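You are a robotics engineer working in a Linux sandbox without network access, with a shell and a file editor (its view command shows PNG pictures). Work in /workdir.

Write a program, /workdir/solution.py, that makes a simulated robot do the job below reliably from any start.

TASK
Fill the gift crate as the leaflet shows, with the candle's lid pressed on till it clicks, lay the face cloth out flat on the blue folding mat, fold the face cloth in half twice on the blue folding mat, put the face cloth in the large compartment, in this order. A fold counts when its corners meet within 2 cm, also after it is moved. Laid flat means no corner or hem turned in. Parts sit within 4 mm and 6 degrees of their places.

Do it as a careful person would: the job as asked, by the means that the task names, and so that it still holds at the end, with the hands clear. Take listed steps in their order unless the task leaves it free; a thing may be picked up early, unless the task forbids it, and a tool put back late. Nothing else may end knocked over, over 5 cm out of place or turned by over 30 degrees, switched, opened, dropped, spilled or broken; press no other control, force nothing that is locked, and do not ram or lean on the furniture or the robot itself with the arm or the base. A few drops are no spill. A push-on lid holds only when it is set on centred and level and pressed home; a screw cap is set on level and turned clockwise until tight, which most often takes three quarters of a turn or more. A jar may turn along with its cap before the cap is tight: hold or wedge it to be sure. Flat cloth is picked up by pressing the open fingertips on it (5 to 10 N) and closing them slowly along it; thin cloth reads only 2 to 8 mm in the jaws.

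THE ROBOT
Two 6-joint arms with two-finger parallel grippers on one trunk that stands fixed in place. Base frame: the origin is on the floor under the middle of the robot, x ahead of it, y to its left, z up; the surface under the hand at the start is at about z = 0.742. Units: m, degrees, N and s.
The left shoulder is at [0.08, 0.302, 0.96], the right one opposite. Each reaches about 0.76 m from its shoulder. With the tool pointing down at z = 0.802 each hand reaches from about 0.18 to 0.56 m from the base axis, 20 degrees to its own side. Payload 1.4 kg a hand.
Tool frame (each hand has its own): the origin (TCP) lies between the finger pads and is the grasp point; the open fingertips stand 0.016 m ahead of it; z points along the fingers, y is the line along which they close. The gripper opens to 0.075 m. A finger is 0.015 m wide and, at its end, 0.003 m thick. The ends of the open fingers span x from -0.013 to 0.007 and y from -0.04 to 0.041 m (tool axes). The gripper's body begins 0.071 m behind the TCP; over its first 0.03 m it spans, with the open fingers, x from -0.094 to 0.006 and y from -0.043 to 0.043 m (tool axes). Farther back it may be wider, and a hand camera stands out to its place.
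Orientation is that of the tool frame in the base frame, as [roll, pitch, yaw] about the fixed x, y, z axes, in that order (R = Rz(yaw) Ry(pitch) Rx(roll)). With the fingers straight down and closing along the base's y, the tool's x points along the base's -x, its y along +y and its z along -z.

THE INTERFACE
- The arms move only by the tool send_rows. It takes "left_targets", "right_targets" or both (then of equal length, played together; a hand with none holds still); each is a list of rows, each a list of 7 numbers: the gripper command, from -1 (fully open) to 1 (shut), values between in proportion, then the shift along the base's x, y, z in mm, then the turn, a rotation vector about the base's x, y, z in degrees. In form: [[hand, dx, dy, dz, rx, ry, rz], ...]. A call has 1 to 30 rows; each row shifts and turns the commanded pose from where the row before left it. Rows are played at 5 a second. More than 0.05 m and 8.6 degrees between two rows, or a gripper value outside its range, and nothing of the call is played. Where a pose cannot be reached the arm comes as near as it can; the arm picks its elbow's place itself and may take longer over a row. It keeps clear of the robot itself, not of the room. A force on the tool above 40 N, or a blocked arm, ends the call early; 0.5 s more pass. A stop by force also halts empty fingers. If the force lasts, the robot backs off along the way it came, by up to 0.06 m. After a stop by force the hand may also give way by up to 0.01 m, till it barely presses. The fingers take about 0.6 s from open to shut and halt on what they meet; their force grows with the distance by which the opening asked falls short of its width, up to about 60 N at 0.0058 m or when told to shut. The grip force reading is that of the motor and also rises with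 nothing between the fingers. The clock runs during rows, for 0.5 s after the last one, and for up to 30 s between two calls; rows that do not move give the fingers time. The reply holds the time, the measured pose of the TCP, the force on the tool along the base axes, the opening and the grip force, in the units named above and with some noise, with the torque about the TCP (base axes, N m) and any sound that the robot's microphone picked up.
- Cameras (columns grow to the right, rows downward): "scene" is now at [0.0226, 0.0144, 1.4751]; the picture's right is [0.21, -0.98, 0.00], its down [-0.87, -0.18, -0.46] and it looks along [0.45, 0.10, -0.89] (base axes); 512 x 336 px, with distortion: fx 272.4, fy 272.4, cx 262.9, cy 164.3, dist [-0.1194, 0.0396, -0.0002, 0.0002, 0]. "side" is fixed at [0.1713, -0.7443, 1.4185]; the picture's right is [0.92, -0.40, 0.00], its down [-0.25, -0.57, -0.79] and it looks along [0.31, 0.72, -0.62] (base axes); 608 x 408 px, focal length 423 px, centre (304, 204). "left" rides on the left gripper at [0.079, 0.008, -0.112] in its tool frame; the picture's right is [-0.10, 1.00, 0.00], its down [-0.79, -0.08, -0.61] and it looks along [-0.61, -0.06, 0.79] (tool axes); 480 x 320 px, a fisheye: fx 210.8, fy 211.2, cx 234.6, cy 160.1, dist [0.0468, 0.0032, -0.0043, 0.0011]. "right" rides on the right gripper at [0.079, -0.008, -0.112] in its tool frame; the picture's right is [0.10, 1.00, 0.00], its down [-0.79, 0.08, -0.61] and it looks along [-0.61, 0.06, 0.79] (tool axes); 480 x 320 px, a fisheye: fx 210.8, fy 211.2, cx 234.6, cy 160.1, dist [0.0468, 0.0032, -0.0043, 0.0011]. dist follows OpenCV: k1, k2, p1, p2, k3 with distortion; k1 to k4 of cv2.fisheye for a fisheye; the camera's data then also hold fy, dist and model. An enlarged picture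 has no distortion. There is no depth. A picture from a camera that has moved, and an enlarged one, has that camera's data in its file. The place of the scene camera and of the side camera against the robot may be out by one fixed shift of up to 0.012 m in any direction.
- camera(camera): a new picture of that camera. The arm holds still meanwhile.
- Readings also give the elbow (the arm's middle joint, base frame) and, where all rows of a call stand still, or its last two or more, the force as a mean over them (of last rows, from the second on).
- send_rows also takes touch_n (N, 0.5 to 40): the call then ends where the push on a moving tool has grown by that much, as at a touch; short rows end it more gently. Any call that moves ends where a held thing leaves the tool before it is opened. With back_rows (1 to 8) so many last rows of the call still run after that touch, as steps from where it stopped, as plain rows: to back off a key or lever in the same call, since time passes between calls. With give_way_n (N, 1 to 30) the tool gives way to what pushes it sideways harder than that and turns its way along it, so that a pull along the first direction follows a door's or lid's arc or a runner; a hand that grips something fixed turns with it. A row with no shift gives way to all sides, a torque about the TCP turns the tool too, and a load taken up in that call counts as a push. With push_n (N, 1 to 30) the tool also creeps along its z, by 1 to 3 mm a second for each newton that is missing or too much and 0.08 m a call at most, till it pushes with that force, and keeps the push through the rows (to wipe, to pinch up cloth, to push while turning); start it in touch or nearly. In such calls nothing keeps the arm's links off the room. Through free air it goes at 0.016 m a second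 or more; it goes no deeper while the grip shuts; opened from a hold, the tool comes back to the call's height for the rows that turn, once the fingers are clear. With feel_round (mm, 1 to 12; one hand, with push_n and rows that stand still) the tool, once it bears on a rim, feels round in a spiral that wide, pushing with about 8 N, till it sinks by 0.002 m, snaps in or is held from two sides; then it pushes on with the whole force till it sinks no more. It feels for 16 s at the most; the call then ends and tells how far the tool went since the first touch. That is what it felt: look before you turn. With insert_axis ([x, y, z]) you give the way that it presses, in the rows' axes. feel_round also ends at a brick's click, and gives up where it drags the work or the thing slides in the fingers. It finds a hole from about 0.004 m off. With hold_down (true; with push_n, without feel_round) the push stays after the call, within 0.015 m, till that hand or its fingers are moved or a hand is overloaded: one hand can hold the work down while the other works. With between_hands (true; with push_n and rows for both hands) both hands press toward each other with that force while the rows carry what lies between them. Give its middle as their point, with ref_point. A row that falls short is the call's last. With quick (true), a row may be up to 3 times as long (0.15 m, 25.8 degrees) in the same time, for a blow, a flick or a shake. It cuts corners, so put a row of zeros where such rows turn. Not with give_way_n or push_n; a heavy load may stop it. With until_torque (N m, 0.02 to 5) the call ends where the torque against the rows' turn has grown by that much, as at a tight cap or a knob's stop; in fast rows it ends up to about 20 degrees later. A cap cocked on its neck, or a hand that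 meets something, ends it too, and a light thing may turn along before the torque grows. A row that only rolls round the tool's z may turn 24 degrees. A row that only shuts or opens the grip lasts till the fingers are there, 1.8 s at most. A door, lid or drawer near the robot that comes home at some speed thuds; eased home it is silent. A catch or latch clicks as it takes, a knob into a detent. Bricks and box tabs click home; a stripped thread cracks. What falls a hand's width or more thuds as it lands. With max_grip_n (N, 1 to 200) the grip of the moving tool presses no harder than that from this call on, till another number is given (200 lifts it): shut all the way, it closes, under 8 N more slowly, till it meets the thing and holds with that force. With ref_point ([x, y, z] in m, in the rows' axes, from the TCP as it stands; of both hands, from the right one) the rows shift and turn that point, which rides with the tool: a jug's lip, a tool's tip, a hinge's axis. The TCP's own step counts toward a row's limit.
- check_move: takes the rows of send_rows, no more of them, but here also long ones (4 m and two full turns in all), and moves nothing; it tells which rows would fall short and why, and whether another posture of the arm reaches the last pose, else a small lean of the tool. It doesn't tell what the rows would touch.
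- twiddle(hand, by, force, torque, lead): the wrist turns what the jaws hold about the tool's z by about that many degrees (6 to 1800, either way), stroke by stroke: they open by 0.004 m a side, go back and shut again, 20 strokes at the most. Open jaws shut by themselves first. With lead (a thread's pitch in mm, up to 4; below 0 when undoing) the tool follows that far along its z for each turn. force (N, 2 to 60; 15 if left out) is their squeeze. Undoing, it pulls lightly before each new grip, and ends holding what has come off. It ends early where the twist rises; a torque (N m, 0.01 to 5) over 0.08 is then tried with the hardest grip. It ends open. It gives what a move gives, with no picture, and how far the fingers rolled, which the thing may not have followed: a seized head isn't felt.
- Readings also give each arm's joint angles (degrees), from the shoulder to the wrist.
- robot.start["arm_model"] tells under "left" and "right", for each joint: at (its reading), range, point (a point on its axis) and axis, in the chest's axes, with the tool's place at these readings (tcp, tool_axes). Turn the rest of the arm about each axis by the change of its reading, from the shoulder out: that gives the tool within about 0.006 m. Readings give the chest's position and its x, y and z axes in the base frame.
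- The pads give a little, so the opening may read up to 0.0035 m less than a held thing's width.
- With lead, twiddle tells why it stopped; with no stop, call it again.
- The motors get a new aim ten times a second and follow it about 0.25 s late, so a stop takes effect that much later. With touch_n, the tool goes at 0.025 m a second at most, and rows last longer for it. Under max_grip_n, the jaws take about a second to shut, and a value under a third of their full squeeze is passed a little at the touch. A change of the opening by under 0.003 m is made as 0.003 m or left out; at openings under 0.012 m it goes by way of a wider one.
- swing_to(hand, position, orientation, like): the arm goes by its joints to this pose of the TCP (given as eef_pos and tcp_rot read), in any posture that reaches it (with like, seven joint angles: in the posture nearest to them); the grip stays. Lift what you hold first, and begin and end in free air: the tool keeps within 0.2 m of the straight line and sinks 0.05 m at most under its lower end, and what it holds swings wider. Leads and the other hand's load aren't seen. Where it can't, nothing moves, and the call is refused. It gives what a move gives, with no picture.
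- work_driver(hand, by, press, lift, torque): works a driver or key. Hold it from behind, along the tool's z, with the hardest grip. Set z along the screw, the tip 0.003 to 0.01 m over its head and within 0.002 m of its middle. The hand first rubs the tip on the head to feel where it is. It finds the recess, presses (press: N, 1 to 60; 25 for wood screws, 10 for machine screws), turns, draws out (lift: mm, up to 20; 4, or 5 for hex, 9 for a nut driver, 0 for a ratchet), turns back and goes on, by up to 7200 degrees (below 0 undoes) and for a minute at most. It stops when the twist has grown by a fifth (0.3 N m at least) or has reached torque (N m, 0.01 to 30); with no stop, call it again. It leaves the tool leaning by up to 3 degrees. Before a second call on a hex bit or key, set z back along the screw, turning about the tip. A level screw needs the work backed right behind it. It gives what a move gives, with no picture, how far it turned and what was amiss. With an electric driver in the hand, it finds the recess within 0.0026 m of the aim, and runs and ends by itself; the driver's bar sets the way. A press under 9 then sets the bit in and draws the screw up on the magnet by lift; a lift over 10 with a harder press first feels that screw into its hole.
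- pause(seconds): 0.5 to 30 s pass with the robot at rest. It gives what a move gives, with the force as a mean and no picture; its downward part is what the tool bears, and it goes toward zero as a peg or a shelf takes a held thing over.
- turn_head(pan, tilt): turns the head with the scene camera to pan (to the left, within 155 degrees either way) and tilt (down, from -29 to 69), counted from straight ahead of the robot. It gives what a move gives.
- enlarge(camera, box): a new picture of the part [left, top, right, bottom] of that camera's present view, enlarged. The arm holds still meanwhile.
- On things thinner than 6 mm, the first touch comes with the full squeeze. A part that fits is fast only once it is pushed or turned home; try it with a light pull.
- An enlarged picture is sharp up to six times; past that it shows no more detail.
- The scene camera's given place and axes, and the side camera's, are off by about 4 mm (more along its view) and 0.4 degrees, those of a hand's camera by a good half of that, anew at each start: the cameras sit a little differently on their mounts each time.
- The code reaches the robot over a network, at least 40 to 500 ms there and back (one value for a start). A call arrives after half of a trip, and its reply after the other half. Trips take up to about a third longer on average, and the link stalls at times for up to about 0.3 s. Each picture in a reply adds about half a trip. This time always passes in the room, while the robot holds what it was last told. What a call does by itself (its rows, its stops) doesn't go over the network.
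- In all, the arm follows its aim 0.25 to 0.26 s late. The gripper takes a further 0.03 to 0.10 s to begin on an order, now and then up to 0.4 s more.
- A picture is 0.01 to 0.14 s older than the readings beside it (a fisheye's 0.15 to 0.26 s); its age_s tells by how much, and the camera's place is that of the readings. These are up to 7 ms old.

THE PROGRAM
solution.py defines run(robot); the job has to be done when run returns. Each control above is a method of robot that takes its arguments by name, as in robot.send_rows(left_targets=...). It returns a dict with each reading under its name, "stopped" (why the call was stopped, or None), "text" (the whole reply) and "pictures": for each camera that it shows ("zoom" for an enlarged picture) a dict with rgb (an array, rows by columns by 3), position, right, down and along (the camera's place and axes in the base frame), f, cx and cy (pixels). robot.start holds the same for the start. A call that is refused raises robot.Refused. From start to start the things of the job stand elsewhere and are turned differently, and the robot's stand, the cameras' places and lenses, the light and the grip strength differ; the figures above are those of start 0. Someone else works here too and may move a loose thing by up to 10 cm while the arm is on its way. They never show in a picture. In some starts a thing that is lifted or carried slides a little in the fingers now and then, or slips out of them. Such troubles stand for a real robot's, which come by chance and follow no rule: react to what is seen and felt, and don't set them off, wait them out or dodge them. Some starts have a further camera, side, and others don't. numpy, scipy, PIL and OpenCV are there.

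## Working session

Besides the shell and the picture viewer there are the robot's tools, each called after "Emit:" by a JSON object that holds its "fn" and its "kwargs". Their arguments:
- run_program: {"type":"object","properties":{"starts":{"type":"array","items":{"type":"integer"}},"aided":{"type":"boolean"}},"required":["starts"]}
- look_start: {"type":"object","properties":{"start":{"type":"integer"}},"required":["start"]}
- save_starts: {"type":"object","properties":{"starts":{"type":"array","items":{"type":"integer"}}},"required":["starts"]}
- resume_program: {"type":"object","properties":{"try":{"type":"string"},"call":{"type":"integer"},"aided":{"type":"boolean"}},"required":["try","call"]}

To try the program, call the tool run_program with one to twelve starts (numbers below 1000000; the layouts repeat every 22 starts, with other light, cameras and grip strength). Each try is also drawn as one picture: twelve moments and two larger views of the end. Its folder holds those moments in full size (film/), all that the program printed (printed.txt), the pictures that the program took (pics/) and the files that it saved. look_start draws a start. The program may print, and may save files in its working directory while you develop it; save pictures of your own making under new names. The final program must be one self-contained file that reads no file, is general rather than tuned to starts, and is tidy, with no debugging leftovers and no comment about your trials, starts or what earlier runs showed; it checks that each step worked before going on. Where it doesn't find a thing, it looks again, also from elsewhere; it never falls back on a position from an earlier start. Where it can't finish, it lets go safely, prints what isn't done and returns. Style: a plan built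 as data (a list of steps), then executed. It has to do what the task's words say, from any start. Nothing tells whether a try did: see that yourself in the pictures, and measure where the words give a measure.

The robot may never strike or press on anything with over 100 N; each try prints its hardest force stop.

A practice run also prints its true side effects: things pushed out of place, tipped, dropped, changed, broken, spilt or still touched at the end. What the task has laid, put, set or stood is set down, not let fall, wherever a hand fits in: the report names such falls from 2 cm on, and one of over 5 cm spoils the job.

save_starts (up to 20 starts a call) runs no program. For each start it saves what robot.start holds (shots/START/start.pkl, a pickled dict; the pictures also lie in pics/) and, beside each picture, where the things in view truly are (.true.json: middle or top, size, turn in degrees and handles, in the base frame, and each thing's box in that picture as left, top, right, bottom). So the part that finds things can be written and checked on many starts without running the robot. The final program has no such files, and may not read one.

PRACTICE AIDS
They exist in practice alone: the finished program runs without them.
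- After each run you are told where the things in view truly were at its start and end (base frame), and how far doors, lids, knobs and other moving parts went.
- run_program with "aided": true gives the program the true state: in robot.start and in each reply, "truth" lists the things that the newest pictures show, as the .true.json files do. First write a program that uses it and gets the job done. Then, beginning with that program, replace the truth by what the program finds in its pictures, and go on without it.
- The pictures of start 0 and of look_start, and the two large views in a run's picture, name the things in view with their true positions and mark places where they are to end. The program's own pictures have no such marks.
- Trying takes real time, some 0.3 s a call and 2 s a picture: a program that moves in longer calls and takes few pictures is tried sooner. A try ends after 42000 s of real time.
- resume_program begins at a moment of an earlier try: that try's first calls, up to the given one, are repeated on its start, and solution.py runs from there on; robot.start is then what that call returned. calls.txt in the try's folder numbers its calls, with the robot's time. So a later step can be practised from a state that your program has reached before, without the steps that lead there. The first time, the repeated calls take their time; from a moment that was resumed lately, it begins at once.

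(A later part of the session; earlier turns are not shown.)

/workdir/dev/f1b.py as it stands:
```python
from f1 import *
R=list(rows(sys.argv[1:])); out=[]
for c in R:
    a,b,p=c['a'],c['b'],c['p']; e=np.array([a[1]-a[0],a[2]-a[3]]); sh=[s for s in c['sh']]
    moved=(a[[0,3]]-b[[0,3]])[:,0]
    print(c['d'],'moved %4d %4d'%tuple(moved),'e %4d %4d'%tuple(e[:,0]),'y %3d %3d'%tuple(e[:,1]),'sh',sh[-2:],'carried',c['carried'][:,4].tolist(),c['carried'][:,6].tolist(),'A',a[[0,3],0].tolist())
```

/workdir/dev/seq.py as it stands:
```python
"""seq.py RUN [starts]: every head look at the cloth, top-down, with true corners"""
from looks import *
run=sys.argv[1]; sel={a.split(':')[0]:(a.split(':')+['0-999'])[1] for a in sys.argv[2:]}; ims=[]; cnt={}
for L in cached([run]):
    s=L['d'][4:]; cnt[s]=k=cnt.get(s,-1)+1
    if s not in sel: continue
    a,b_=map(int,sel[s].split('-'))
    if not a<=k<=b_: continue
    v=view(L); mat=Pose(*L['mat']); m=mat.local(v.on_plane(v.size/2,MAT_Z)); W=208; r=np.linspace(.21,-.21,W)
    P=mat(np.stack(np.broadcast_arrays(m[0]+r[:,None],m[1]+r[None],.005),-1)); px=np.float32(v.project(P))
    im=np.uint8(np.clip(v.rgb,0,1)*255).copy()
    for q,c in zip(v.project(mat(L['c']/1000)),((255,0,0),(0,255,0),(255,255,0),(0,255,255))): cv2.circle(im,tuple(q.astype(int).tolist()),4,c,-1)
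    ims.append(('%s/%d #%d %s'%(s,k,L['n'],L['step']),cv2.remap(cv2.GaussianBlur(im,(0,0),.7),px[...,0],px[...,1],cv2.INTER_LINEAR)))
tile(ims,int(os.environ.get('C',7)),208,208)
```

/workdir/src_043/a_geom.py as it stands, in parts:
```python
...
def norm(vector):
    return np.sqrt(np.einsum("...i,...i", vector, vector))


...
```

```bash
cd /workdir; python3 dev/story.py 044; python3 dev/f1b.py 044 | sort -k3 -n; python3 dev/f1.py 044
```

```text
550 1two1:56 2two:99 3F1(-3,1)(-16,10) e15 4F2(-3,2)(-3,-1)(9,-4) e13 5ST(-8,13)(-12,9)(-3,4) e12 !DONE

551 1two:100 2F1(-12,-4)(-17,9) e19 3F2(-12,-3)(-13,-1)(5,-5) e17 4ST(-3,5)(2,8)(9,-2) e17 !DONE

552 1two1:54 2two:100 3F1(0,-2)(-6,6) e4 4F2(0,-3)(2,0)(4,-9) e10 5ST(6,5)(8,5)(4,-4) e11 !DONE

553 1two1:50 2two:100 3F1(5,5)(-8,9) e17 4F2(6,4)(1,0)(8,-5) e8 5ST(9,6)(-1,6)(-2,0) e10 !DONE

556 1two:99 2F1(0,-1)(-6,6) e7 3F2(0,-1)(2,5)(5,-8) e13 4ST(12,31)(11,36)(6,19) e36 6oneR:68 7diagonal:52 !d was stopped on its way to it 8tip:52 !d was stopped on its way to it 9tip:52 !d was stopped on its way to it 10tip:52 !d was stopped on its way to it 11tip:52 !d was stopped on its way to it

557 1two:99 2F1(-8,3)(-9,9) e8 3F2(-8,4)(-7,4)(-2,-1) e8 4ST(-6,9)(-11,8)(-13,5) e7 !DONE

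559 1two:99 2F1(-10,3)(-14,11) e16 3F2(-9,4)(-3,7)(4,1) e17 4ST(-5,17)(2,14)(2,6) e15 !DONE

560 1two:100 2F1(-7,-2)(-11,6) e5 3F2(-6,-1)(-6,4)(2,-10) e14 4ST(3,5)(5,7)(3,-6) e13 !DONE

563 1two:100 2F1(3,1)(-11,14) e14 3F2(3,3)(-6,3)(7,-4) e12 4ST(4,8)(0,5)(-2,-4) e13 !DONE

564 1two:100 2F1(-1,0)(-5,6) e7 3F2(-1,1)(-4,13)(-7,4) e10 4ST(3,3)(0,12)(-2,-2) e11 !DONE

566 1two:100 2F1(-1,1)(-14,8) e14 3F2(0,1)(-4,-3)(9,-8) e13 4ST(6,8)(2,2)(6,-5) e13 !DONE

571 1two:100 2F1(2,-2)(1,6) e12 3F2(2,-1)(3,6)(0,-5) e11 4ST(7,5)(3,9)(-3,-1) e12 !DONE

044_559 moved  -24   17 e  -10  -14 y   3  11 sh [[2.0, -1.0], [12.0, -3.0]] carried [-99.0, -103.0] [48.0, 43.0] A [-170.0, -139.0]
044_551 moved  -21    3 e  -12  -17 y  -4   9 sh [[0.0, 0.0], [7.0, 2.0]] carried [-99.0, -94.0] [46.0, 47.0] A [-165.0, -145.0]
044_564 moved  -17   13 e   -1   -5 y   0   6 sh [[-2.0, 3.0], [9.0, 4.0]] carried [-87.0, -79.0] [46.0, 46.0] A [-150.0, -122.0]
044_553 moved  -14    8 e    5   -8 y   5   9 sh [[-1.0, 0.0], [0.0, -1.0]] carried [-82.0, -78.0] [44.0, 45.0] A [-142.0, -125.0]
044_557 moved  -10   12 e   -8   -9 y   3   9 sh [[5.0, 0.0], [10.0, 1.0]] carried [-95.0, -104.0] [45.0, 44.0] A [-151.0, -145.0]
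044_571 moved   -9   15 e    2    1 y  -2   6 sh [[3.0, -3.0], [9.0, 1.0]] carried [-84.0, -88.0] [43.0, 42.0] A [-144.0, -133.0]
044_552 moved   -6   11 e    0   -6 y  -2   6 sh [[3.0, -3.0], [6.0, -1.0]] carried [-90.0, -90.0] [44.0, 44.0] A [-146.0, -139.0]
044_566 moved   -6   15 e   -1  -14 y   1   8 sh [[6.0, -8.0], [12.0, -3.0]] carried [-97.0, -93.0] [44.0, 45.0] A [-147.0, -131.0]
044_563 moved   -4    4 e    3  -11 y   1  14 sh [[6.0, 2.0], [3.0, 0.0]] carried [-99.0, -102.0] [44.0, 40.0] A [-155.0, -157.0]
044_556 moved   -1   12 e    0   -6 y  -1   6 sh [[6.0, 0.0], [9.0, 1.0]] carried [-96.0, -96.0] [46.0, 44.0] A [-142.0, -136.0]
044_560 moved   -1    8 e   -7  -11 y  -2   6 sh [[4.0, 0.0], [5.0, 0.0]] carried [-94.0, -99.0] [45.0, 46.0] A [-139.0, -144.0]
044_550 moved   70   93 e   -3  -16 y   1  10 sh [[-3.0, -7.0], [6.0, -8.0]] carried [-13.0, 2.0] [46.0, 44.0] A [-72.0, -39.0]
044_551 e  -12  -17 | c-tip  -31  -34 tip-A  19  17 z 18 20 | top 17 zc  9 12 o 2.3 2.3 pin  49/40 -54/25 end -37/29/ 10  23/20/  2 side 268 272
044_559 e  -10  -14 | c-tip  -38  -19 tip-A  28   5 z 20 16 | top 18 zc 13 10 o 2.4 2.0 pin  50/25 -56/25 end -38/20/  2  32/20/ 10 side 274 273
044_550 e   -3  -16 | c-tip  -11  -17 tip-A   8   1 z 17 17 | top 17 zc 10  5 o 2.0 2.5 pin  48/25 -37/17 end -34/20/  2  36/20/ 10 side 273 270
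044_560 e   -7  -11 | c-tip   -7  -12 tip-A   0   1 z 16 17 | top 17 zc 11 13 o 2.4 2.5 pin  50/40 -57/25 end -39/29/  2  31/29/ 10 side 270 272
044_557 e   -8   -9 | c-tip  -21  -14 tip-A  13   5 z 17 16 | top 17 zc 13  8 o 2.9 2.4 pin  46/40 -57/25 end -39/29/ 10  31/29/ 10 side 274 272
044_566 e   -1  -14 | c-tip   -9  -18 tip-A   8   4 z 15 16 | top 17 zc  9 13 o 1.4 2.9 pin  51/40 -55/25 end -37/29/ 10  33/20/  2 side 270 271
044_563 e    3  -11 | c-tip  -13  -25 tip-A  16  14 z 16 13 | top 18 zc 12 10 o 2.5 2.0 pin  50/47 -71/32 end -28/29/ 10  27/29/  2 side 273 271
044_552 e    0   -6 | c-tip  -14  -14 tip-A  14   8 z 16 15 | top 15 zc 10  9 o 2.6 2.9 pin  48/40 -70/32 end -27/20/  2  37/29/ 10 side 268 274
044_556 e    0   -6 | c-tip   -6   -8 tip-A   6   2 z 17 15 | top 16 zc 11  4 o 2.4 2.4 pin  50/40 -56/32 end -28/20/  2  32/29/ 10 side 271 272
044_564 e   -1   -5 | c-tip  -16  -11 tip-A  15   6 z 18 17 | top 19 zc  9 10 o 2.4 2.7 pin  49/32 -46/17 end -36/20/ 10  33/20/ 10 side 272 272
044_553 e    5   -8 | c-tip   -6   -9 tip-A  11   1 z 16 17 | top 17 zc  9  6 o 2.3 2.5 pin  52/32 -55/25 end -26/20/  2  33/20/ 17 side 269 272
044_571 e    2    1 | c-tip  -15   -8 tip-A  17   9 z 16 15 | top 14 zc 12 12 o 2.1 1.8 pin  26/47 -56/25 end -23/29/ 10  32/20/ 10 side 271 271
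```

```bash
cd /workdir && grep -n "STOW" runs/044_start556/log.txt; sed -n '/STOW/,$p' runs/044_start556/log.txt | cut -c1-220 | head -70; grep -h -A3 "STOW" runs/04[34]_start*/log.txt | grep pinched | cut -c1-120; cd dev; python3 seq.py 044 556
```

```text
69:[73 126s] STOW
[73 126s] STOW
[73 126s] CHECKPOINT 73
[73 126s] PERFORM r 0.5 [-97, 109] 138/-14/39 > [-63, -259, 24] 134/0/25
[74 134s]    travel r [0.359 0.192 0.833] m 25.4 lag [-0.01  0.13  0.12 -0.9   0.45  0.55] o 0.0636
[75 134s]   shift [0, 19]
[77 138s]   pinched r o 8.7 F [-1.  2.  3.] tip [-101, 129, 16]
[79 147s]   carried r o 8.4 F [1. 0. 2.] tip [-61, -261, 27]
[81 151s]   released r o 46.2 F [ 1. -1. -1.] tip [-62, -258, 78]
[82 152s]  FIND crate
[84 154s]    track crate q 0.92 moved [-0.  -0.  -0.1] 0.0° err [ 0.7 -0.1 -1.4] yaw -0.0 lean 0.0/0
[86 154s]  CLOTH look [[-109, -262, 7], [-103, -243, 20], [-98, -226, 11], [-97, -231, 7]] top 31 open 0.27
[86 154s]   quad [[-95, -227], [-101, -389], [36, -379], [43, -251]] area 0.28 corners [(43, -251, 0.0), (-95, -227, 0.2), (-101, -390, 1.3), (37, -378, 1.8)]
[86 154s]   fold_error 35.5
[86 154s] PRINT Could not put the face cloth in the large compartment: the face cloth does not lie folded in the large compartment
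[86 154s]  FREE_HANDS
[87 156s] SPREAD
[87 156s] CHECKPOINT 87
[87 156s]  FIND crate
[88 156s]    track crate q 0.92 moved [-0.  0.  0.] 0.0° err [ 0.7 -0.1 -1.4] yaw -0.0 lean 0.0/0
[90 156s]  CLOTH look [[-109, -262, 7], [-103, -243, 20], [-98, -226, 11], [-97, -231, 7]] top 31 open 0.27
[90 156s]   quad [[-93, -229], [-99, -391], [40, -381], [46, -251]] area 0.29 corners [(47, -252, 0.0), (-93, -229, 0.2), (-98, -392, 1.4), (40, -381, 1.9)]
[90 156s]   by_one_corner Ridge len 202
[90 156s] PERFORM l 2.1 [-68, -265] 179/0/40 > [-50, -120, 7] -135/0/32
[91 165s]    travel l [ 0.413 -0.197  0.837] m 9.3 lag [ 0.05  0.18  0.33 -0.02 -0.4   0.17] o 0.0339
[92 165s]   shift [-14, -15]
[94 171s]   pinched l o 3.6 F [-1.  3. 10.] tip [-64, -278, 20]
[96 182s]   carried l o 2.4 F [-2.  2.  2.] tip [-49, -118, 13]
[98 186s]   released l o 46.2 F [-0.  0. -2.] tip [-50, -120, 62]
[99 187s]  FIND crate
[101 191s]    track crate q 0.91 moved [ 0.  0. -0.] 0.0° err [ 0.8 -0.1 -1.4] yaw -0.0 lean 0.0/0
[103 191s]  CLOTH look [[-86, 98, 3], [-71, -98, 3], [-202, 53, 2], [4, 237, 1]] top 26 open 0.68
[103 191s]   quad [[-198, 58], [-68, -99], [-25, -109], [12, 231]] area 0.69 corners [(5, 236, 0.9), (-201, 53, 0.0), (-39, -119, 2.1)]
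[103 191s]   by_tip len 358
[103 191s]   by_diagonal len 358
[103 191s] PERFORM l 1.5 [0, 200] 80/-5/25 > [70, 193, 12] 90/14/25 | r 0.8 [-35, -84] -97/-5/17 > [70, -93, 12] -90/-14/25
[104 199s]    travel l [0.486 0.285 0.828] m 53.0 lag [ 0.32 -0.07  0.42 -0.69  0.08  0.53] o 0.0432
[104 199s]    travel r [ 0.443 -0.045  0.829] m 36.6 lag [ 0.09  0.33 -0.09 -0.71  0.67  0.64] o 0.0462
[105 199s]   shift [-1, 3]
[106 199s]   shift [1, 0]
[108 203s]   pinched l o 3.9 F [1. 1. 1.] tip [0, 209, 3] | r o 6.9 F [-3. -4.  8.] tip [-34, -90, 5]
[109 210s]   carried l o 3.6 F [-3.  0.  1.] tip [67, 192, 12] | r o 4.5 F [-4. -1.  2.] tip [69, -93, 13]
[111 214s]   released l o 45.9 F [ 0. -0. -2.] tip [70, 195, 73] | r o 46.2 F [ 1. -1. -1.] tip [71, -92, 67]
[112 215s]  FIND crate
[114 219s]    track crate q 0.92 moved [-0. -0. -0.] 0.0° err [ 0.8 -0.1 -1.4] yaw -0.0 lean 0.0/0
[116 219s]  CLOTH look [[-88, 61, 3], [89, -146, 16], [-115, 21, 4], [80, 207, 1]] top 28 open 0.52
[116 219s]   quad [[-6, 149], [-105, 13], [102, -144], [98, 199]] area 0.54 corners [(79, 208, 3.4), (-112, 21, 0.2), (99, -146, 2.1)]
[116 219s]   by_tip len 354
[116 219s] PERFORM l 0.9 [-72, 20] -174/0/17 > [94, 115, 12] -125/29/32 | r 4.5 [102, -108] -124/-5/-12 > [88, -126, 11] 154/0/32
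[117 227s]    travel l [0.411 0.083 0.832] m 46.5 lag [-0.09  0.46 -0.63 -0.45 -0.33 -0.56] o 0.0339
[117 227s]    travel r [ 0.571 -0.064  0.827] m 2.2 lag [-0.01  0.36 -0.4   0.61  0.31 -0.69] o 0.0402
[118 227s]   shift [-2, -2]
[119 227s]   shift [-12, 7]
[120 229s]   ! send_rows None ['right hand out of reach, approached as far as the arm can: row 3 (row 3: the arm would meet the other arm; short by 0.004 m and 0.0 degrees)']
[120 229s] PRINT face cloth: a hand was stopped on its way to it
[123 232s]  FIND crate
[125 237s]    track crate q 0.91 moved [-0. -0. -0.] 0.0° err [ 0.7 -0.1 -1.4] yaw -0.0 lean 0.0/0
[127 237s]  CLOTH look [[-88, 61, 3], [89, -146, 16], [-115, 21, 4], [80, 207, 1]] top 28 open 0.52
[127 237s]   quad [[-6, 149], [-104, 13], [101, -144], [98, 199]] area 0.54 corners [(80, 208, 3.1), (-112, 21, 0.0), (99, -146, 1.8)]
[127 237s]   by_tip len 354
[127 237s] PERFORM l 0.9 [-72, 20] -174/0/17 > [94, 115, 12] -125/29/32 | r 4.5 [102, -108] -124/-5/-12 > [88, -126, 11] 154/0/32
[128 245s]    travel l [0.411 0.083 0.832] m 46.5 lag [-0.17  0.    0.14 -0.63 -0.41 -0.75] o 0.0339
[128 245s]    travel r [ 0.57  -0.064  0.827] m 2.2 lag [ 0.08 -0.02  0.49  0.04  0.5  -0.52] o 0.0402
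[129 245s]   shift [-1, -1]
[130 245s]   shift [-12, 7]
[131 246s]   ! send_rows None ['right hand out of reach, approached as far as the arm can: row 3 (row 3: the arm would meet the other arm; short by 0.011 m and 0.0 degrees)']
[131 246s] PRINT face cloth: a hand was stopped on its way to it
[134 250s]  FIND crate
[136 254s]    track crate q 0.93 moved [ 0.  0. -0.] 0.0° err [ 0.8 -0.1 -1.4] yaw -0.0 lean 0.0/0
[138 254s]  CLOTH look [[-88, 61, 3], [89, -146, 16], [-115, 21, 4], [80, 207, 1]] top 28 open 0.52
[138 254s]   quad [[-6, 148], [-104, 12], [102, -144], [98, 199]] area 0.54 corners [(80, 208, 3.1), (-112, 21, 0.2), (99, -146, 2.0)]
```

View /workdir/view/a.png

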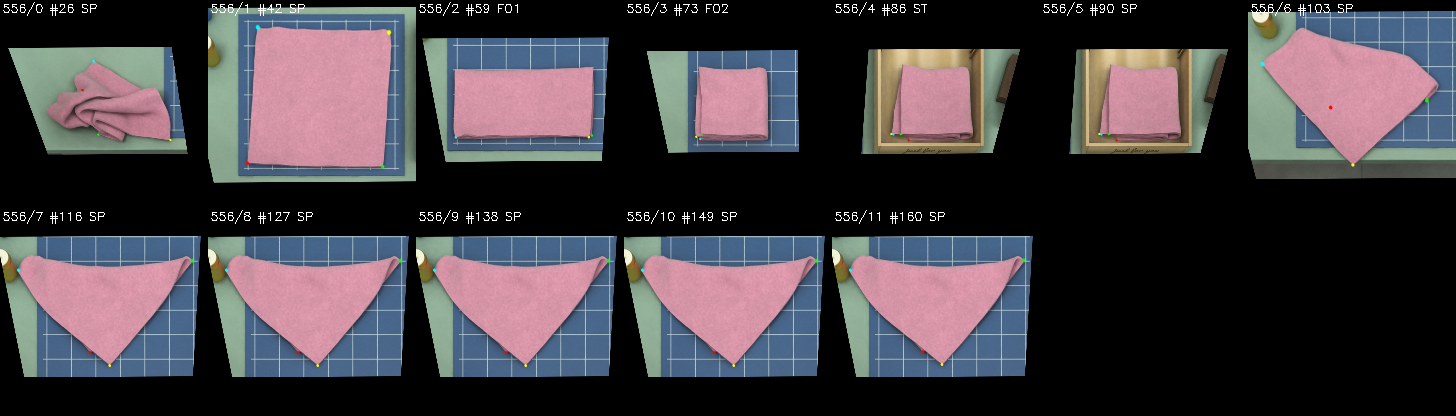

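```bash
cd /workdir && cat > dev/st.py <<'EOF'
"""stow: pinch data against what it did to the corners"""
import re,glob,sys,numpy as np
def nums(s): return [float(x) for x in re.findall(r'-?\d+\.?\d*',s)]
def rows(runs):
  for r in runs:
    for d in sorted(glob.glob('/workdir/runs/%s_start*'%r)):
        try: L=[re.sub(r'^\[\d+ \d+s\] *','',l).strip() for l in open(d+'/log.txt')]
        except OSError: continue
        look=None; cur=None; step=''; order=None
        for l in L:
            if l.startswith(('FOLD','STOW','SPREAD','VARIANT')): step=l
            if l.startswith('PERFORM'): cur=dict(d=d[-12:].replace('_start','_'),P=l,before=look,sh=None) if step=='STOW' else None
            if cur is not None:
                for k in('pinched','carried','lined','released'):
                    if l.startswith(k): cur[k]=nums(l)
                if l.startswith('shift'): cur['sh']=nums(l)
                if l.startswith('PRINT'): cur=None
            if l.startswith('CLOTH look'):
                c=np.reshape(nums(l.split('top')[0]),(4,3))
                if nums(l)[-1]>.9: order=[np.argmax(c[:,:2]@u) for u in((-1,1),(1,1),(1,-1),(-1,-1))]
                look=c[order] if order else None
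                if cur is not None and 'carried' in cur and look is not None and cur['before'] is not None: cur['after']=look; yield cur
                cur=None
if __name__=='__main__':
    out=[]
    for c in rows(sys.argv[1:]):
        b,a=c['before'],c['after']; rel=lambda x:(x[1:]-x[0])[:,:2]; ch=rel(a)-rel(b); p=nums(c['P']); f=lambda v:'(%3d,%3d)'%tuple(v[:2])
        out.append((np.linalg.norm(ch,axis=1).max(),'%s %s sh%s o %4.1f %4.1f F%3d tip-A%s z%d anch-A%s pin %4d/%2d before %s change %s'%(c['d'],c['P'][8],f(c['sh']) if c['sh'] else ' None    ',c['pinched'][0],c['carried'][0],c['pinched'][3],f(c['pinched'][4:6]-b[0,:2]),c['pinched'][6],f(p[1:3]-b[0,:2]),p[3],p[5],''.join(map(f,rel(b))),''.join(map(f,ch)))))
    for _,s in sorted(out): print(s)
EOF
python3 dev/st.py 031 034 035 043 044
```

```text
043_535 r sh(  0,  7) o  8.5  8.0 F  5 tip-A( 29,-18) z12 anch-A( 38,-29) pin  138/25 before ( -2,  4)( -6,  9)(-11,  2) change (  1,  3)(  4, -2)(  2, -2)
035_454 r sh(  0, 15) o  9.5  9.0 F  4 tip-A( 32,-19) z13 anch-A( 39,-30) pin  148/17 before (  5,  6)( -6,  6)( -6,  4) change (  2,  3)(  4, -3)(  3, -4)
034_434 r sh(  1, 14) o  8.4  8.4 F  1 tip-A( 29,-30) z17 anch-A( 38,-41) pin  136/25 before (  5,  1)(  7,  2)( 10, -4) change (  3,  2)(  5,  2)( -3,  3)
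031_387 r sh( -3,  8) o  9.0  9.0 F  3 tip-A( 42,-20) z8 anch-A( 48,-31) pin  135/25 before (  6,  8)(  5,  9)( -1,  0) change (  3,  4)(  5,  4)(  0,  3)
034_423 r sh( -4,  8) o  9.6  9.4 F  4 tip-A( 31,-18) z10 anch-A( 39,-25) pin  144/ 9 before (  5,  2)( -4, 14)( -7,  1) change ( -1,  0)(  2, -2)( -3, -6)
035_459 r sh( -2,  4) o  9.5  9.2 F  5 tip-A( 39,-19) z10 anch-A( 45,-30) pin  141/25 before (  1,  6)( -8, -1)( -1, -3) change (  5,  5)(  2,  2)( -5,  3)
031_389 r sh(  1, 14) o  9.1  9.0 F  2 tip-A( 35,-26) z18 anch-A( 42,-38) pin  142/32 before (  0,  0)(  0,  1)( -1, -8) change (  6,  4)(  6,  0)( -1,  2)
031_390 r sh(  1, 11) o 10.8 10.6 F  2 tip-A( 32,-27) z14 anch-A( 39,-37) pin  137/25 before ( -2,  1)( -6,  1)(  2, -9) change (  7,  2)(  6,  2)( -2, -1)
043_530 r sh(  0, 13) o  9.5  9.2 F  1 tip-A( 33,-28) z15 anch-A( 40,-39) pin  143/32 before (  1, -1)( -2, -3)(  0,-10) change (  5,  6)(  1,  6)( -2,  6)
044_564 r sh( -2,  8) o  9.5  8.9 F  4 tip-A( 33,-15) z13 anch-A( 41,-22) pin  148/ 9 before ( -1,  1)( -4, 13)( -7,  4) change (  4,  2)(  4, -1)(  5, -6)
044_571 r sh( -1, 13) o  9.3  9.0 F  3 tip-A( 39,-22) z15 anch-A( 47,-33) pin  138/25 before (  2, -1)(  3,  6)(  0, -5) change (  5,  6)(  0,  3)( -3,  4)
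031_386 r sh( -1,  5) o  8.7  8.4 F  5 tip-A( 35, -3) z11 anch-A( 45,-12) pin  152/ 9 before (  7,  3)( -2, 20)( -9, 10) change ( -4,  3)(  3, -5)(  1, -8)
035_441 r sh( -1, 11) o 10.2  9.9 F  2 tip-A( 41,-18) z16 anch-A( 46,-24) pin  137/25 before ( -3,  6)(  1, 13)(  3,  5) change (  7,  3)(  7,  4)( -1, -1)
035_449 r sh( -1, 11) o  9.1  8.8 F  4 tip-A( 37,-18) z13 anch-A( 45,-30) pin  139/25 before (  0,  2)(  1,  8)(  0,  3) change (  4,  7)(  2,  1)(  3,  2)
043_533 r sh( -1,  8) o  8.4  8.1 F  8 tip-A( 22,-25) z12 anch-A( 31,-34) pin  146/ 9 before ( -1, -4)(-13,  4)(-15,-14) change (  5,  5)(  8,  1)(  1,  0)
043_537 r sh( -1, 10) o  9.5  9.2 F  4 tip-A( 39,-16) z12 anch-A( 46,-28) pin  141/25 before (  1,  4)(  0,  8)(  1,  5) change (  4,  7)(  2,  0)(  1,  1)
044_563 r sh( -1, 11) o  9.5  9.0 F  4 tip-A( 31,-24) z7 anch-A( 38,-36) pin  135/25 before (  3,  3)( -6,  3)(  7, -4) change (  1,  5)(  6,  2)( -9,  0)
031_395 r sh(  0, 14) o  8.0  7.4 F  5 tip-A( 21,-26) z14 anch-A( 30,-37) pin  143/25 before (-13, -1)(-13,  1)( -2, -7) change (  1,  9)(  7,  6)( -4,  5)
034_433 r sh( -1, 15) o  9.4  8.7 F  3 tip-A( 33,-27) z17 anch-A( 40,-41) pin  145/32 before (  1,  0)(  6,  4)( 10, -8) change (  6,  7)(  3,  5)( -4,  6)
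035_443 r sh(  0, 13) o  9.5  8.9 F  2 tip-A( 35,-26) z20 anch-A( 41,-40) pin  147/32 before (  1, -3)(  6,  1)(  5,-10) change (  7,  6)(  5,  2)( -6,  4)
043_532 r sh( -1, 13) o  9.1  8.6 F  2 tip-A( 37,-14) z16 anch-A( 45,-29) pin  146/40 before (  0,  0)(  0,  6)(  0, -8) change (  7,  6)(  6,  3)( -4,  6)
044_566 r sh(  0, 11) o  8.6  8.6 F  3 tip-A( 33,-30) z14 anch-A( 41,-38) pin  138/25 before (  0,  1)( -4, -3)(  9, -8) change (  6,  7)(  6,  5)( -3,  3)
031_391 r sh(  0, 13) o  9.2  8.8 F  2 tip-A( 33,-23) z17 anch-A( 41,-38) pin  145/39 before ( -2,  0)( -1,  0)(  2, -9) change (  6,  6)(  8,  5)(  2,  3)
035_445 r sh( -1,  7) o  8.3  7.9 F  5 tip-A( 31,-18) z12 anch-A( 40,-27) pin  139/ 9 before ( -8,  1)(  1, 14)(  0,  1) change (  7,  3)(  9,  4)(  4,  0)
034_430 r sh(  0, 10) o  8.4  8.2 F  5 tip-A( 27,-26) z12 anch-A( 35,-38) pin  142/17 before ( -5,  2)( -1,  4)(  9, -2) change (  7,  6)(  8,  6)(  3, -3)
044_552 r sh(  0, 13) o  8.7  8.4 F  1 tip-A( 30,-30) z17 anch-A( 39,-41) pin  141/32 before (  0, -3)(  2,  0)(  4, -9) change (  6,  8)(  6,  5)(  0,  5)
035_460 r sh(  1, 12) o 10.0  9.6 F  2 tip-A( 40,-10) z18 anch-A( 48,-21) pin  150/32 before ( -3,  2)(  0, 11)( -2,  6) change ( -5,  9)( -1,  4)( -4,  7)
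043_539 r sh(  0, 11) o  9.1  8.3 F  3 tip-A( 39,-12) z15 anch-A( 49,-26) pin  148/32 before (  5,  3)(  2,  7)(  3, -4) change (  7,  4)( 10,  3)(  1,  4)
043_531 r sh(  0, 14) o  8.2  7.8 F  3 tip-A( 21,-26) z16 anch-A( 29,-40) pin  146/32 before (-13, -2)( -6,  1)( -2,-10) change (  8,  7)(  6,  4)( -2,  4)
044_553 r sh(  0, 15) o  9.0  8.8 F  3 tip-A( 39,-24) z16 anch-A( 46,-35) pin  145/32 before (  6,  4)(  1,  0)(  8, -5) change (  3,  2)( -2,  6)(-10,  5)
044_560 r sh(  0, 13) o  9.6  9.5 F  2 tip-A( 28,-26) z16 anch-A( 36,-37) pin  135/25 before ( -6, -1)( -6,  4)(  2,-10) change (  9,  6)( 11,  3)(  1,  4)
031_384 r sh(  0, 12) o  9.4  9.0 F  5 tip-A( 38,-22) z14 anch-A( 43,-34) pin  135/25 before (  3,  2)(  1,  6)( -4, -9) change (  3,  4)(  2,  6)( -6, 10)
034_439 r sh(  0, 11) o 10.1  9.7 F  5 tip-A( 29,-23) z13 anch-A( 36,-36) pin  134/25 before ( -9, -2)( -4,  5)( -1,-10) change (  1, 11)(  0,  8)(-10,  7)
043_536 r sh( -1, 15) o 10.9 10.2 F  2 tip-A( 46,-17) z14 anch-A( 49,-31) pin  143/32 before (  2,  2)(  6,  7)(  6,  1) change (  7, 10)(  3,  5)(  2,  5)
043_538 r sh(  0, 12) o  8.8  8.6 F  5 tip-A( 24,-27) z13 anch-A( 31,-39) pin  139/25 before (-12, -2)(-14, -1)(  0,-13) change (  1, 11)(  0, 11)( -7, 10)
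035_446 r sh( -1, 18) o  9.5  9.5 F  0 tip-A( 38,-21) z17 anch-A( 44,-33) pin  139/39 before (  4,  1)(  1,  6)(  5, -4) change (  8,  6)( 12,  3)(  3,  4)
043_540 r sh(  1,  8) o  8.9  8.6 F  7 tip-A( 24,-30) z13 anch-A( 32,-39) pin  145/17 before (-10,  0)(-10,  2)( -2,-11) change ( 10,  5)( 12,  3)(  1,  2)
044_557 r sh( -1, 11) o  9.2  8.8 F  4 tip-A( 27,-25) z12 anch-A( 34,-35) pin  139/25 before ( -8,  4)( -7,  4)( -2, -1) change (  2,  5)( -4,  4)(-11,  6)
044_559 r sh( -2, 12) o  8.5  8.3 F  4 tip-A( 25,-20) z12 anch-A( 35,-31) pin  150/25 before ( -9,  4)( -3,  7)(  4,  1) change (  4, 13)(  5,  7)( -2,  5)
043_529 r sh( -1, 12) o  8.0  8.0 F  3 tip-A( 33,-25) z15 anch-A( 41,-35) pin  138/25 before ( -3,  2)( -1,  0)(  3, -7) change (  7, 12)(  6, 10)(  0,  7)
034_426 r sh(  3,  7) o  9.7  9.5 F  6 tip-A( 41,-18) z13 anch-A( 50,-28) pin  149/17 before (  2, -2)(  3,  5)(  6, -6) change (  4,  6)( 14,  2)(  4,  2)
031_381 r sh(  0,  8) o  8.8  8.8 F  2 tip-A( 28,-25) z14 anch-A( 36,-36) pin  137/25 before ( -6, -1)( -7,  3)( -5,-10) change ( 11,  9)( 10,  6)(  3,  6)
031_375 r sh( -2, 12) o  8.4  8.4 F  1 tip-A( 36,-30) z14 anch-A( 41,-39) pin  138/25 before (  0,  1)(  0, -1)(  1, -8) change ( -4,  7)( -5,  6)(-13,  6)
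044_550 r sh(  3, 15) o  8.8  8.8 F  3 tip-A( 30,-23) z17 anch-A( 41,-34) pin  148/25 before ( -3,  2)( -3, -1)(  9, -4) change ( -5, 11)( -9, 10)(-12,  8)
031_392 r sh(  1, 15) o  8.1  8.1 F  2 tip-A( 26,-29) z19 anch-A( 33,-38) pin  146/25 before (-10,  0)( -5,  3)(  5, -8) change ( 12,  9)(  7,  6)( -4,  4)
034_431 r sh( -2,  8) o  8.4  8.1 F  6 tip-A( 35,-28) z8 anch-A( 40,-39) pin  136/25 before (  7,  4)(  3,  0)(  1, -5) change ( -2,  6)( -6,  4)(-15,  6)
043_535 r sh(  0,  9) o  8.0  7.7 F  2 tip-A( 33,-24) z13 anch-A( 41,-37) pin  137/25 before ( -6, -4)( -2,  3)(  5,-11) change (  8, 15)(  4, 12)( -5, 10)
031_374 r sh(  3, 18) o  9.4  8.6 F  5 tip-A( 32,-24) z18 anch-A( 39,-39) pin  142/32 before ( -4, -3)( -3,  0)(  2, -7) change (  6, 16)(  8,  8)(  0,  7)
044_551 r sh( -2, 12) o 10.1  9.9 F  4 tip-A( 24,-31) z14 anch-A( 32,-38) pin  141/17 before (-12, -3)(-13, -1)(  5, -5) change (  9,  8)( 15,  9)(  4,  3)
031_382 r sh(  3,  7) o  9.1  8.8 F  6 tip-A( 35,-26) z12 anch-A( 44,-35) pin  151/17 before ( -1,  0)(  1,  1)(  2,-11) change (  8,  3)( 18,  1)(  4,  0)
035_442 r sh(  0, 14) o  7.9  7.5 F  1 tip-A( 31,-27) z17 anch-A( 40,-39) pin  143/32 before (  5,  0)(  3,  3)(  9, -3) change ( -5, 10)(-14, 10)(-17,  9)
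034_435 r sh( -1, 10) o  8.0  8.0 F  2 tip-A( 35,-23) z16 anch-A( 43,-36) pin  148/32 before ( -2,  0)(  8,  6)(  7, -9) change ( -4,  8)( -5,  7)(-17, 12)
044_556 r sh(  0, 19) o  8.7  8.4 F  3 tip-A( 41,-14) z16 anch-A( 45,-34) pin  138/39 before (  0, -1)(  2,  5)(  5, -8) change ( 12, 32)(  9, 31)(  1, 27)
034_426 r sh(  0, 11) o  8.7  8.5 F  3 tip-A( 45, -9) z15 anch-A( 51,-25) pin  144/32 before (  2,  5)(  8, 13)( 16,  7) change ( 19, 58)( 15, 53)(  8, 48)
```

```bash
cd /workdir && cd dev && python3 seq.py 043 534; grep -E "by_|PERFORM|pinched|PRINT|SPREAD" ../runs/043_start534/log.txt | tail -62 | cut -c1-170 | grep -v "by_tip len\|by_two_corners"
```

```text
[400 764s] PERFORM l 1.0 [-80, 74] 150/-5/2 > [94, 115, 12] -125/29/40 | r 2.2 [-42, -149] -134/-5/-20 > [94, -123, 12] 124/14/32
[408 784s]   pinched l o 2.5 F [-0. -0.  8.] tip [-87, 77, 3] | r o 2.4 F [-2. -2.  8.] tip [-45, -160, 6]
[411 787s] PRINT face cloth: out of reach
[419 797s] PERFORM l 1.0 [-79, 68] 153/-5/2 > [94, 115, 12] -125/29/40 | r 4.0 [-30, -148] -161/-5/-5 > [88, -126, 11] 154/0/32
[425 816s]   pinched l o 3.5 F [-2.  2.  8.] tip [-86, 70, 3] | r o 4.5 F [-3. -1.  7.] tip [-39, -151, 4]
[434 834s] PERFORM l 1.7 [108, 119] 51/-8/32 > [-152, 117, 15] -32/20/2 | r 3.9 [106, -122] -67/-8/32 > [-132, -132, 15] 43/29/2
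[439 857s]   pinched l o 2.2 F [4. 1. 3.] tip [117, 119, 4] | r o 2.4 F [4. 0. 4.] tip [116, -122, 4]
[451 877s] PERFORM l 0.9 [-118, -129] -103/-14/25 > [-85, 107, 22] -97/39/17
[455 893s]   pinched l o 6.2 F [ 1. -5.  5.] tip [-118, -146, 10]
[465 908s] PRINT Could not fold the face cloth in half again: the corners of the face cloth do not meet
[466 911s] SPREAD
[469 911s]   by_one_corner Ridge len 202
[469 911s] PERFORM l 1.8 [-116, 74] 90/0/17 > [-50, -122, 8] 128/-14/17
[474 932s]   pinched l o 4.3 F [-3.  1.  8.] tip [-116, 76, 13]
[483 951s]   by_one_corner Nip len 258
[483 951s] PERFORM l 1.1 [-109, 47] 165/-5/10 > [-50, -122, 8] -155/-14/25
[488 964s]   pinched l o 2.9 F [-1. -0.  9.] tip [-122, 45, 4]
[497 983s]   by_diagonal len 379
[497 983s] PERFORM l 0.2 [-61, 192] 90/-5/17 > [70, 203, 11] 90/0/25 | r 0.9 [-53, -115] -99/-5/17 > [70, -103, 12] -90/-14/25
[504 999s]   pinched l o 4.3 F [0. 0. 5.] tip [-56, 201, 1] | r o 6.4 F [-3. -3.  6.] tip [-49, -121, 5]
[512 1015s]   by_one_corner Ridge len 383
[512 1015s] PERFORM l 1.4 [-1, 97] 163/0/2 > [-50, -122, 8] -157/-14/25
[517 1031s] PRINT face cloth: the jaws did not get the layers that they should
[522 1036s]   by_diagonal len 381
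[522 1036s] PERFORM l 0.3 [60, 204] 90/-5/25 > [70, 205, 11] 90/0/25 | r 0.8 [75, -105] -99/-5/32 > [70, -105, 11] -90/0/32
[530 1054s]   pinched l o 3.2 F [-0.  1.  6.] tip [65, 214, 2] | r o 2.5 F [-4. -3.  6.] tip [86, -111, 5]
[538 1070s]   by_one_corner Ridge len 376
[538 1070s] PERFORM l 1.5 [-8, 102] 160/0/2 > [-50, -122, 8] -153/-14/25
[543 1091s] PRINT face cloth: the jaws did not get the layers that they should
[548 1096s]   by_diagonal len 378
[548 1096s] PERFORM l 0.3 [69, 207] 90/-5/25 > [70, 203, 11] 90/0/25 | r 0.7 [62, -99] -93/-5/32 > [70, -103, 11] -90/0/32
[554 1111s] PRINT face cloth: the jaws did not get the layers that they should
[559 1117s]   by_one_corner Ridge len 378
[559 1117s] PERFORM l 1.6 [1, 110] 158/0/2 > [-50, -122, 8] -155/-14/25
[563 1137s]   pinched l o 7.0 F [-1. -0.  8.] tip [0, 111, 6]
[572 1156s]   by_one_corner Nip len 230
[572 1156s] PERFORM l 1.4 [-47, 50] 157/-5/2 > [-50, -122, 8] -156/-14/25
[577 1172s]   pinched l o 2.7 F [-4.  1.  6.] tip [-59, 51, 3]
[586 1191s]   by_diagonal len 375
[586 1191s] PERFORM l 0.3 [-128, 184] 105/-5/10 > [70, 202, 11] 90/0/25 | r 0.9 [-59, -111] -74/-5/10 > [70, -102, 12] -89/-14/25
[593 1206s]   pinched l o 2.7 F [-2.  2.  7.] tip [-130, 193, 1] | r o 6.0 F [-3. -3.  7.] tip [-59, -116, 3]
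[601 1222s] PRINT Could not lay the face cloth out flat on the mat: the face cloth does not come out flat
[602 1225s] SPREAD
[605 1225s] PERFORM l 5.1 [-31, -7] -133/0/25 > [89, 120, 12] -150/14/40 | r 7.9 [79, -100] -54/-6/32 > [99, -118, 12] 59/45/-19
[610 1242s]   pinched l o 4.3 F [-3.  0.  3.] tip [-26, -7, 7] | r o 4.3 F [5. 2. 3.] tip [86, -97, 4]
[619 1262s]   by_one_corner Ridge len 345
[619 1262s] PERFORM l 1.5 [-75, 85] 155/0/2 > [-50, -122, 8] -158/-14/25
[626 1287s] PRINT face cloth: the jaws did not get the layers that they should
```

View /workdir/view/a.png

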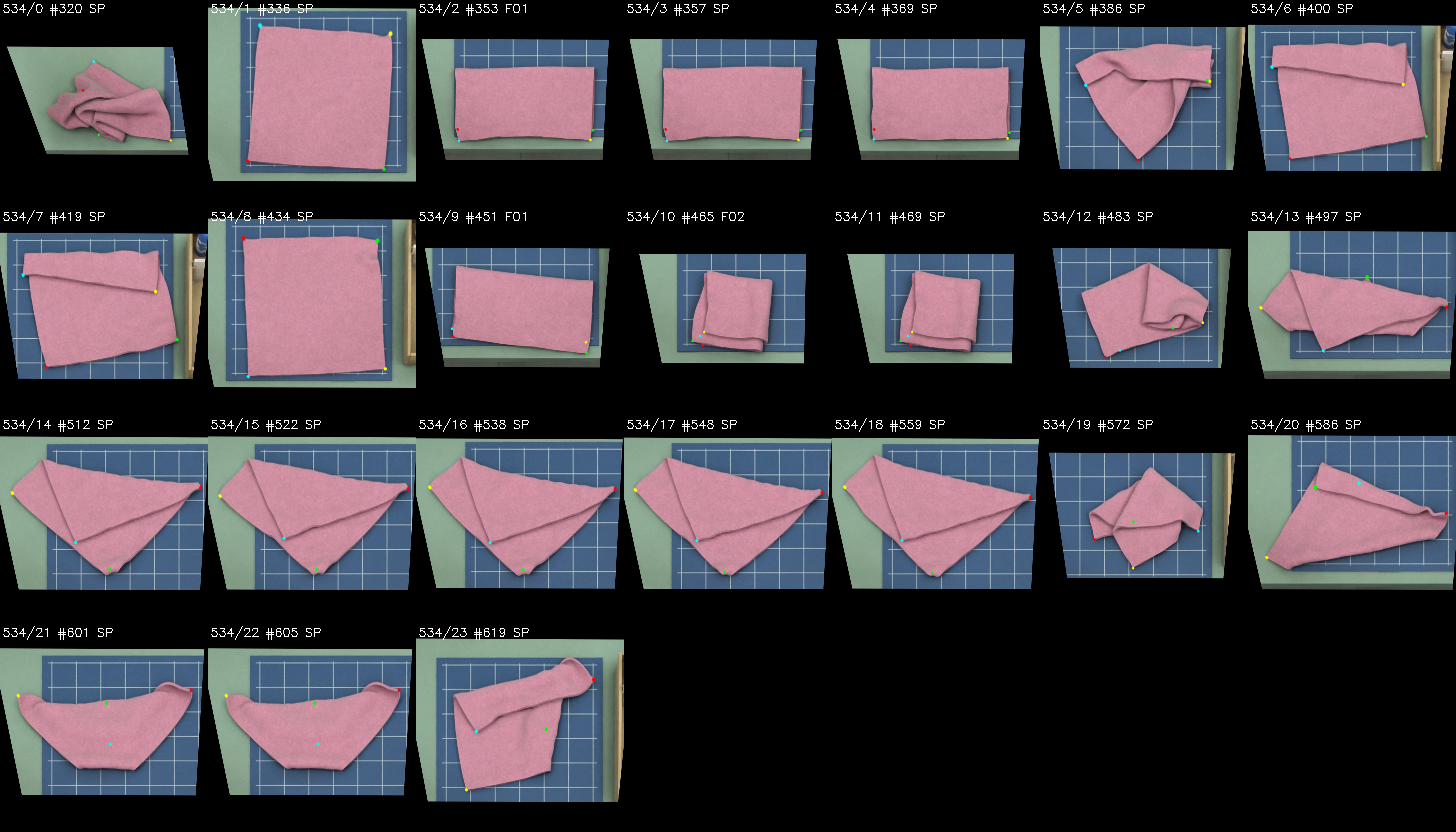

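```bash
cd /workdir && sed -n 505,520p runs/043_start534/calls.txt | cut -c1-260; cat dev/land.py | head -40; grep -n "def calls" -A12 dev/*.py | head -40
```

```text
505 1005.3 s send_rows
506 1007.3 s send_rows
507 1009.0 s send_rows
508 1010.5 s send_rows
509 1014.7 s send_rows
510 1015.0 s enlarge
511 1015.5 s camera
512 1016.0 s enlarge
513 1023.5 s send_rows
514 1023.8 s camera
515 1026.4 s send_rows
516 1029.2 s send_rows
517 1030.6 s send_rows
518 1032.1 s send_rows
519 1036.1 s send_rows
520 1036.4 s enlarge
"""land.py: how well shift_in finds the lower layer at the end of a fold's carry"""
from tr import *
import re,ast
def state(d,n):
    fs=sorted((int(f.split('_')[-1][:-4]),f) for f in glob.glob('/workdir/runs/'+d.replace('_','_start')+'/state_*.pkl'))
    return pickle.load(open([f for k,f in fs if k<=n][-1],'rb'))[0]
def view_at(d,n,b):
    c=run_calls(d)[n]; cam=c[1]['camera']; v=View(list(unpack(c[2])['pictures'].values())[0],b.rig.gains[cam]); a=b.arms.get(cam)
    if a: a.reading=v.reported@a.nominal_mount.inv(); a.sense*=0
    return b.rig.place_camera(cam,v)
def events(d):
    step=''
    for l in open('/workdir/runs/'+d.replace('_','_start')+'/log.txt'):
        m=re.match(r'\[(\d+) \d+s\] +(\w+) ?(.*)',l)
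        if not m: continue
        n,tag,rest=m.groups()
        if tag in('SPREAD','FOLD','STOW'): step=tag[:2]+rest
        if tag=='CLOTH': yield int(n),step,rest.split()[0],np.array(ast.literal_eval(re.search(r'\[\[.*\]\]',rest).group()))
def dirs(run): return [run+'_'+d.split('start')[-1] for d in sorted(glob.glob('/workdir/runs/%s_start*'%run))]
if __name__=='__main__':
  for d in dirs(sys.argv[1]):
    out=[]
    for n,step,k,c in events(d):
        if k=='look': n0,c0=n,c
        if k=='carried' and step[:2]=='FO':
            b=state(d,n); f=Folder(b); L=int(step[2]); o=f.outline=Outline(view_at(d,n0,b),MAT_Z+L*.002); q=o.quad()
            for m,nip in([(n-1,corner_nip(q['near','left'],0)),(n,corner_nip(q['near','right'],0))] if L==1 else [(n,f.side_nip('left',.084,.034,2))]):
                j=np.argmin(norm(c0-1000*b.mat.local(nip.edge))); s=o.shift_in(view_at(d,m,b),o.stretch(nip.edge,nip.inward,nip.bite-.008),.024)
                out.append('%s %s'%((c-c0)[j,:2],None if s is None else (s[:2]*1000-(c-c0)[j,:2]).round().astype(int)))
    print(d,' | '.join(out))
dev/rig.py:30:def calls(d):
dev/rig.py-31-    f=open(d+'/calls.pkl','rb'); o=[]
dev/rig.py-32-    while True:
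dev/rig.py-33-        try: o.append(pickle.load(f))
dev/rig.py-34-        except Exception: return o
dev/rig.py-35-def guarded(fn):
dev/rig.py-36-    def run(robot):
dev/rig.py-37-        rec=Rec(robot)
dev/rig.py-38-        try: fn(rec)
dev/rig.py-39-        except Exception: rec.log(traceback.format_exc()); print('EXC',traceback.format_exc()[-200:])
dev/rig.py-40-        rec.log('END wall %.0f cpu %.0f'%(time.time()-rec.t0,time.process_time()))
dev/rig.py-41-    return run
dev/rig.py-42-
```

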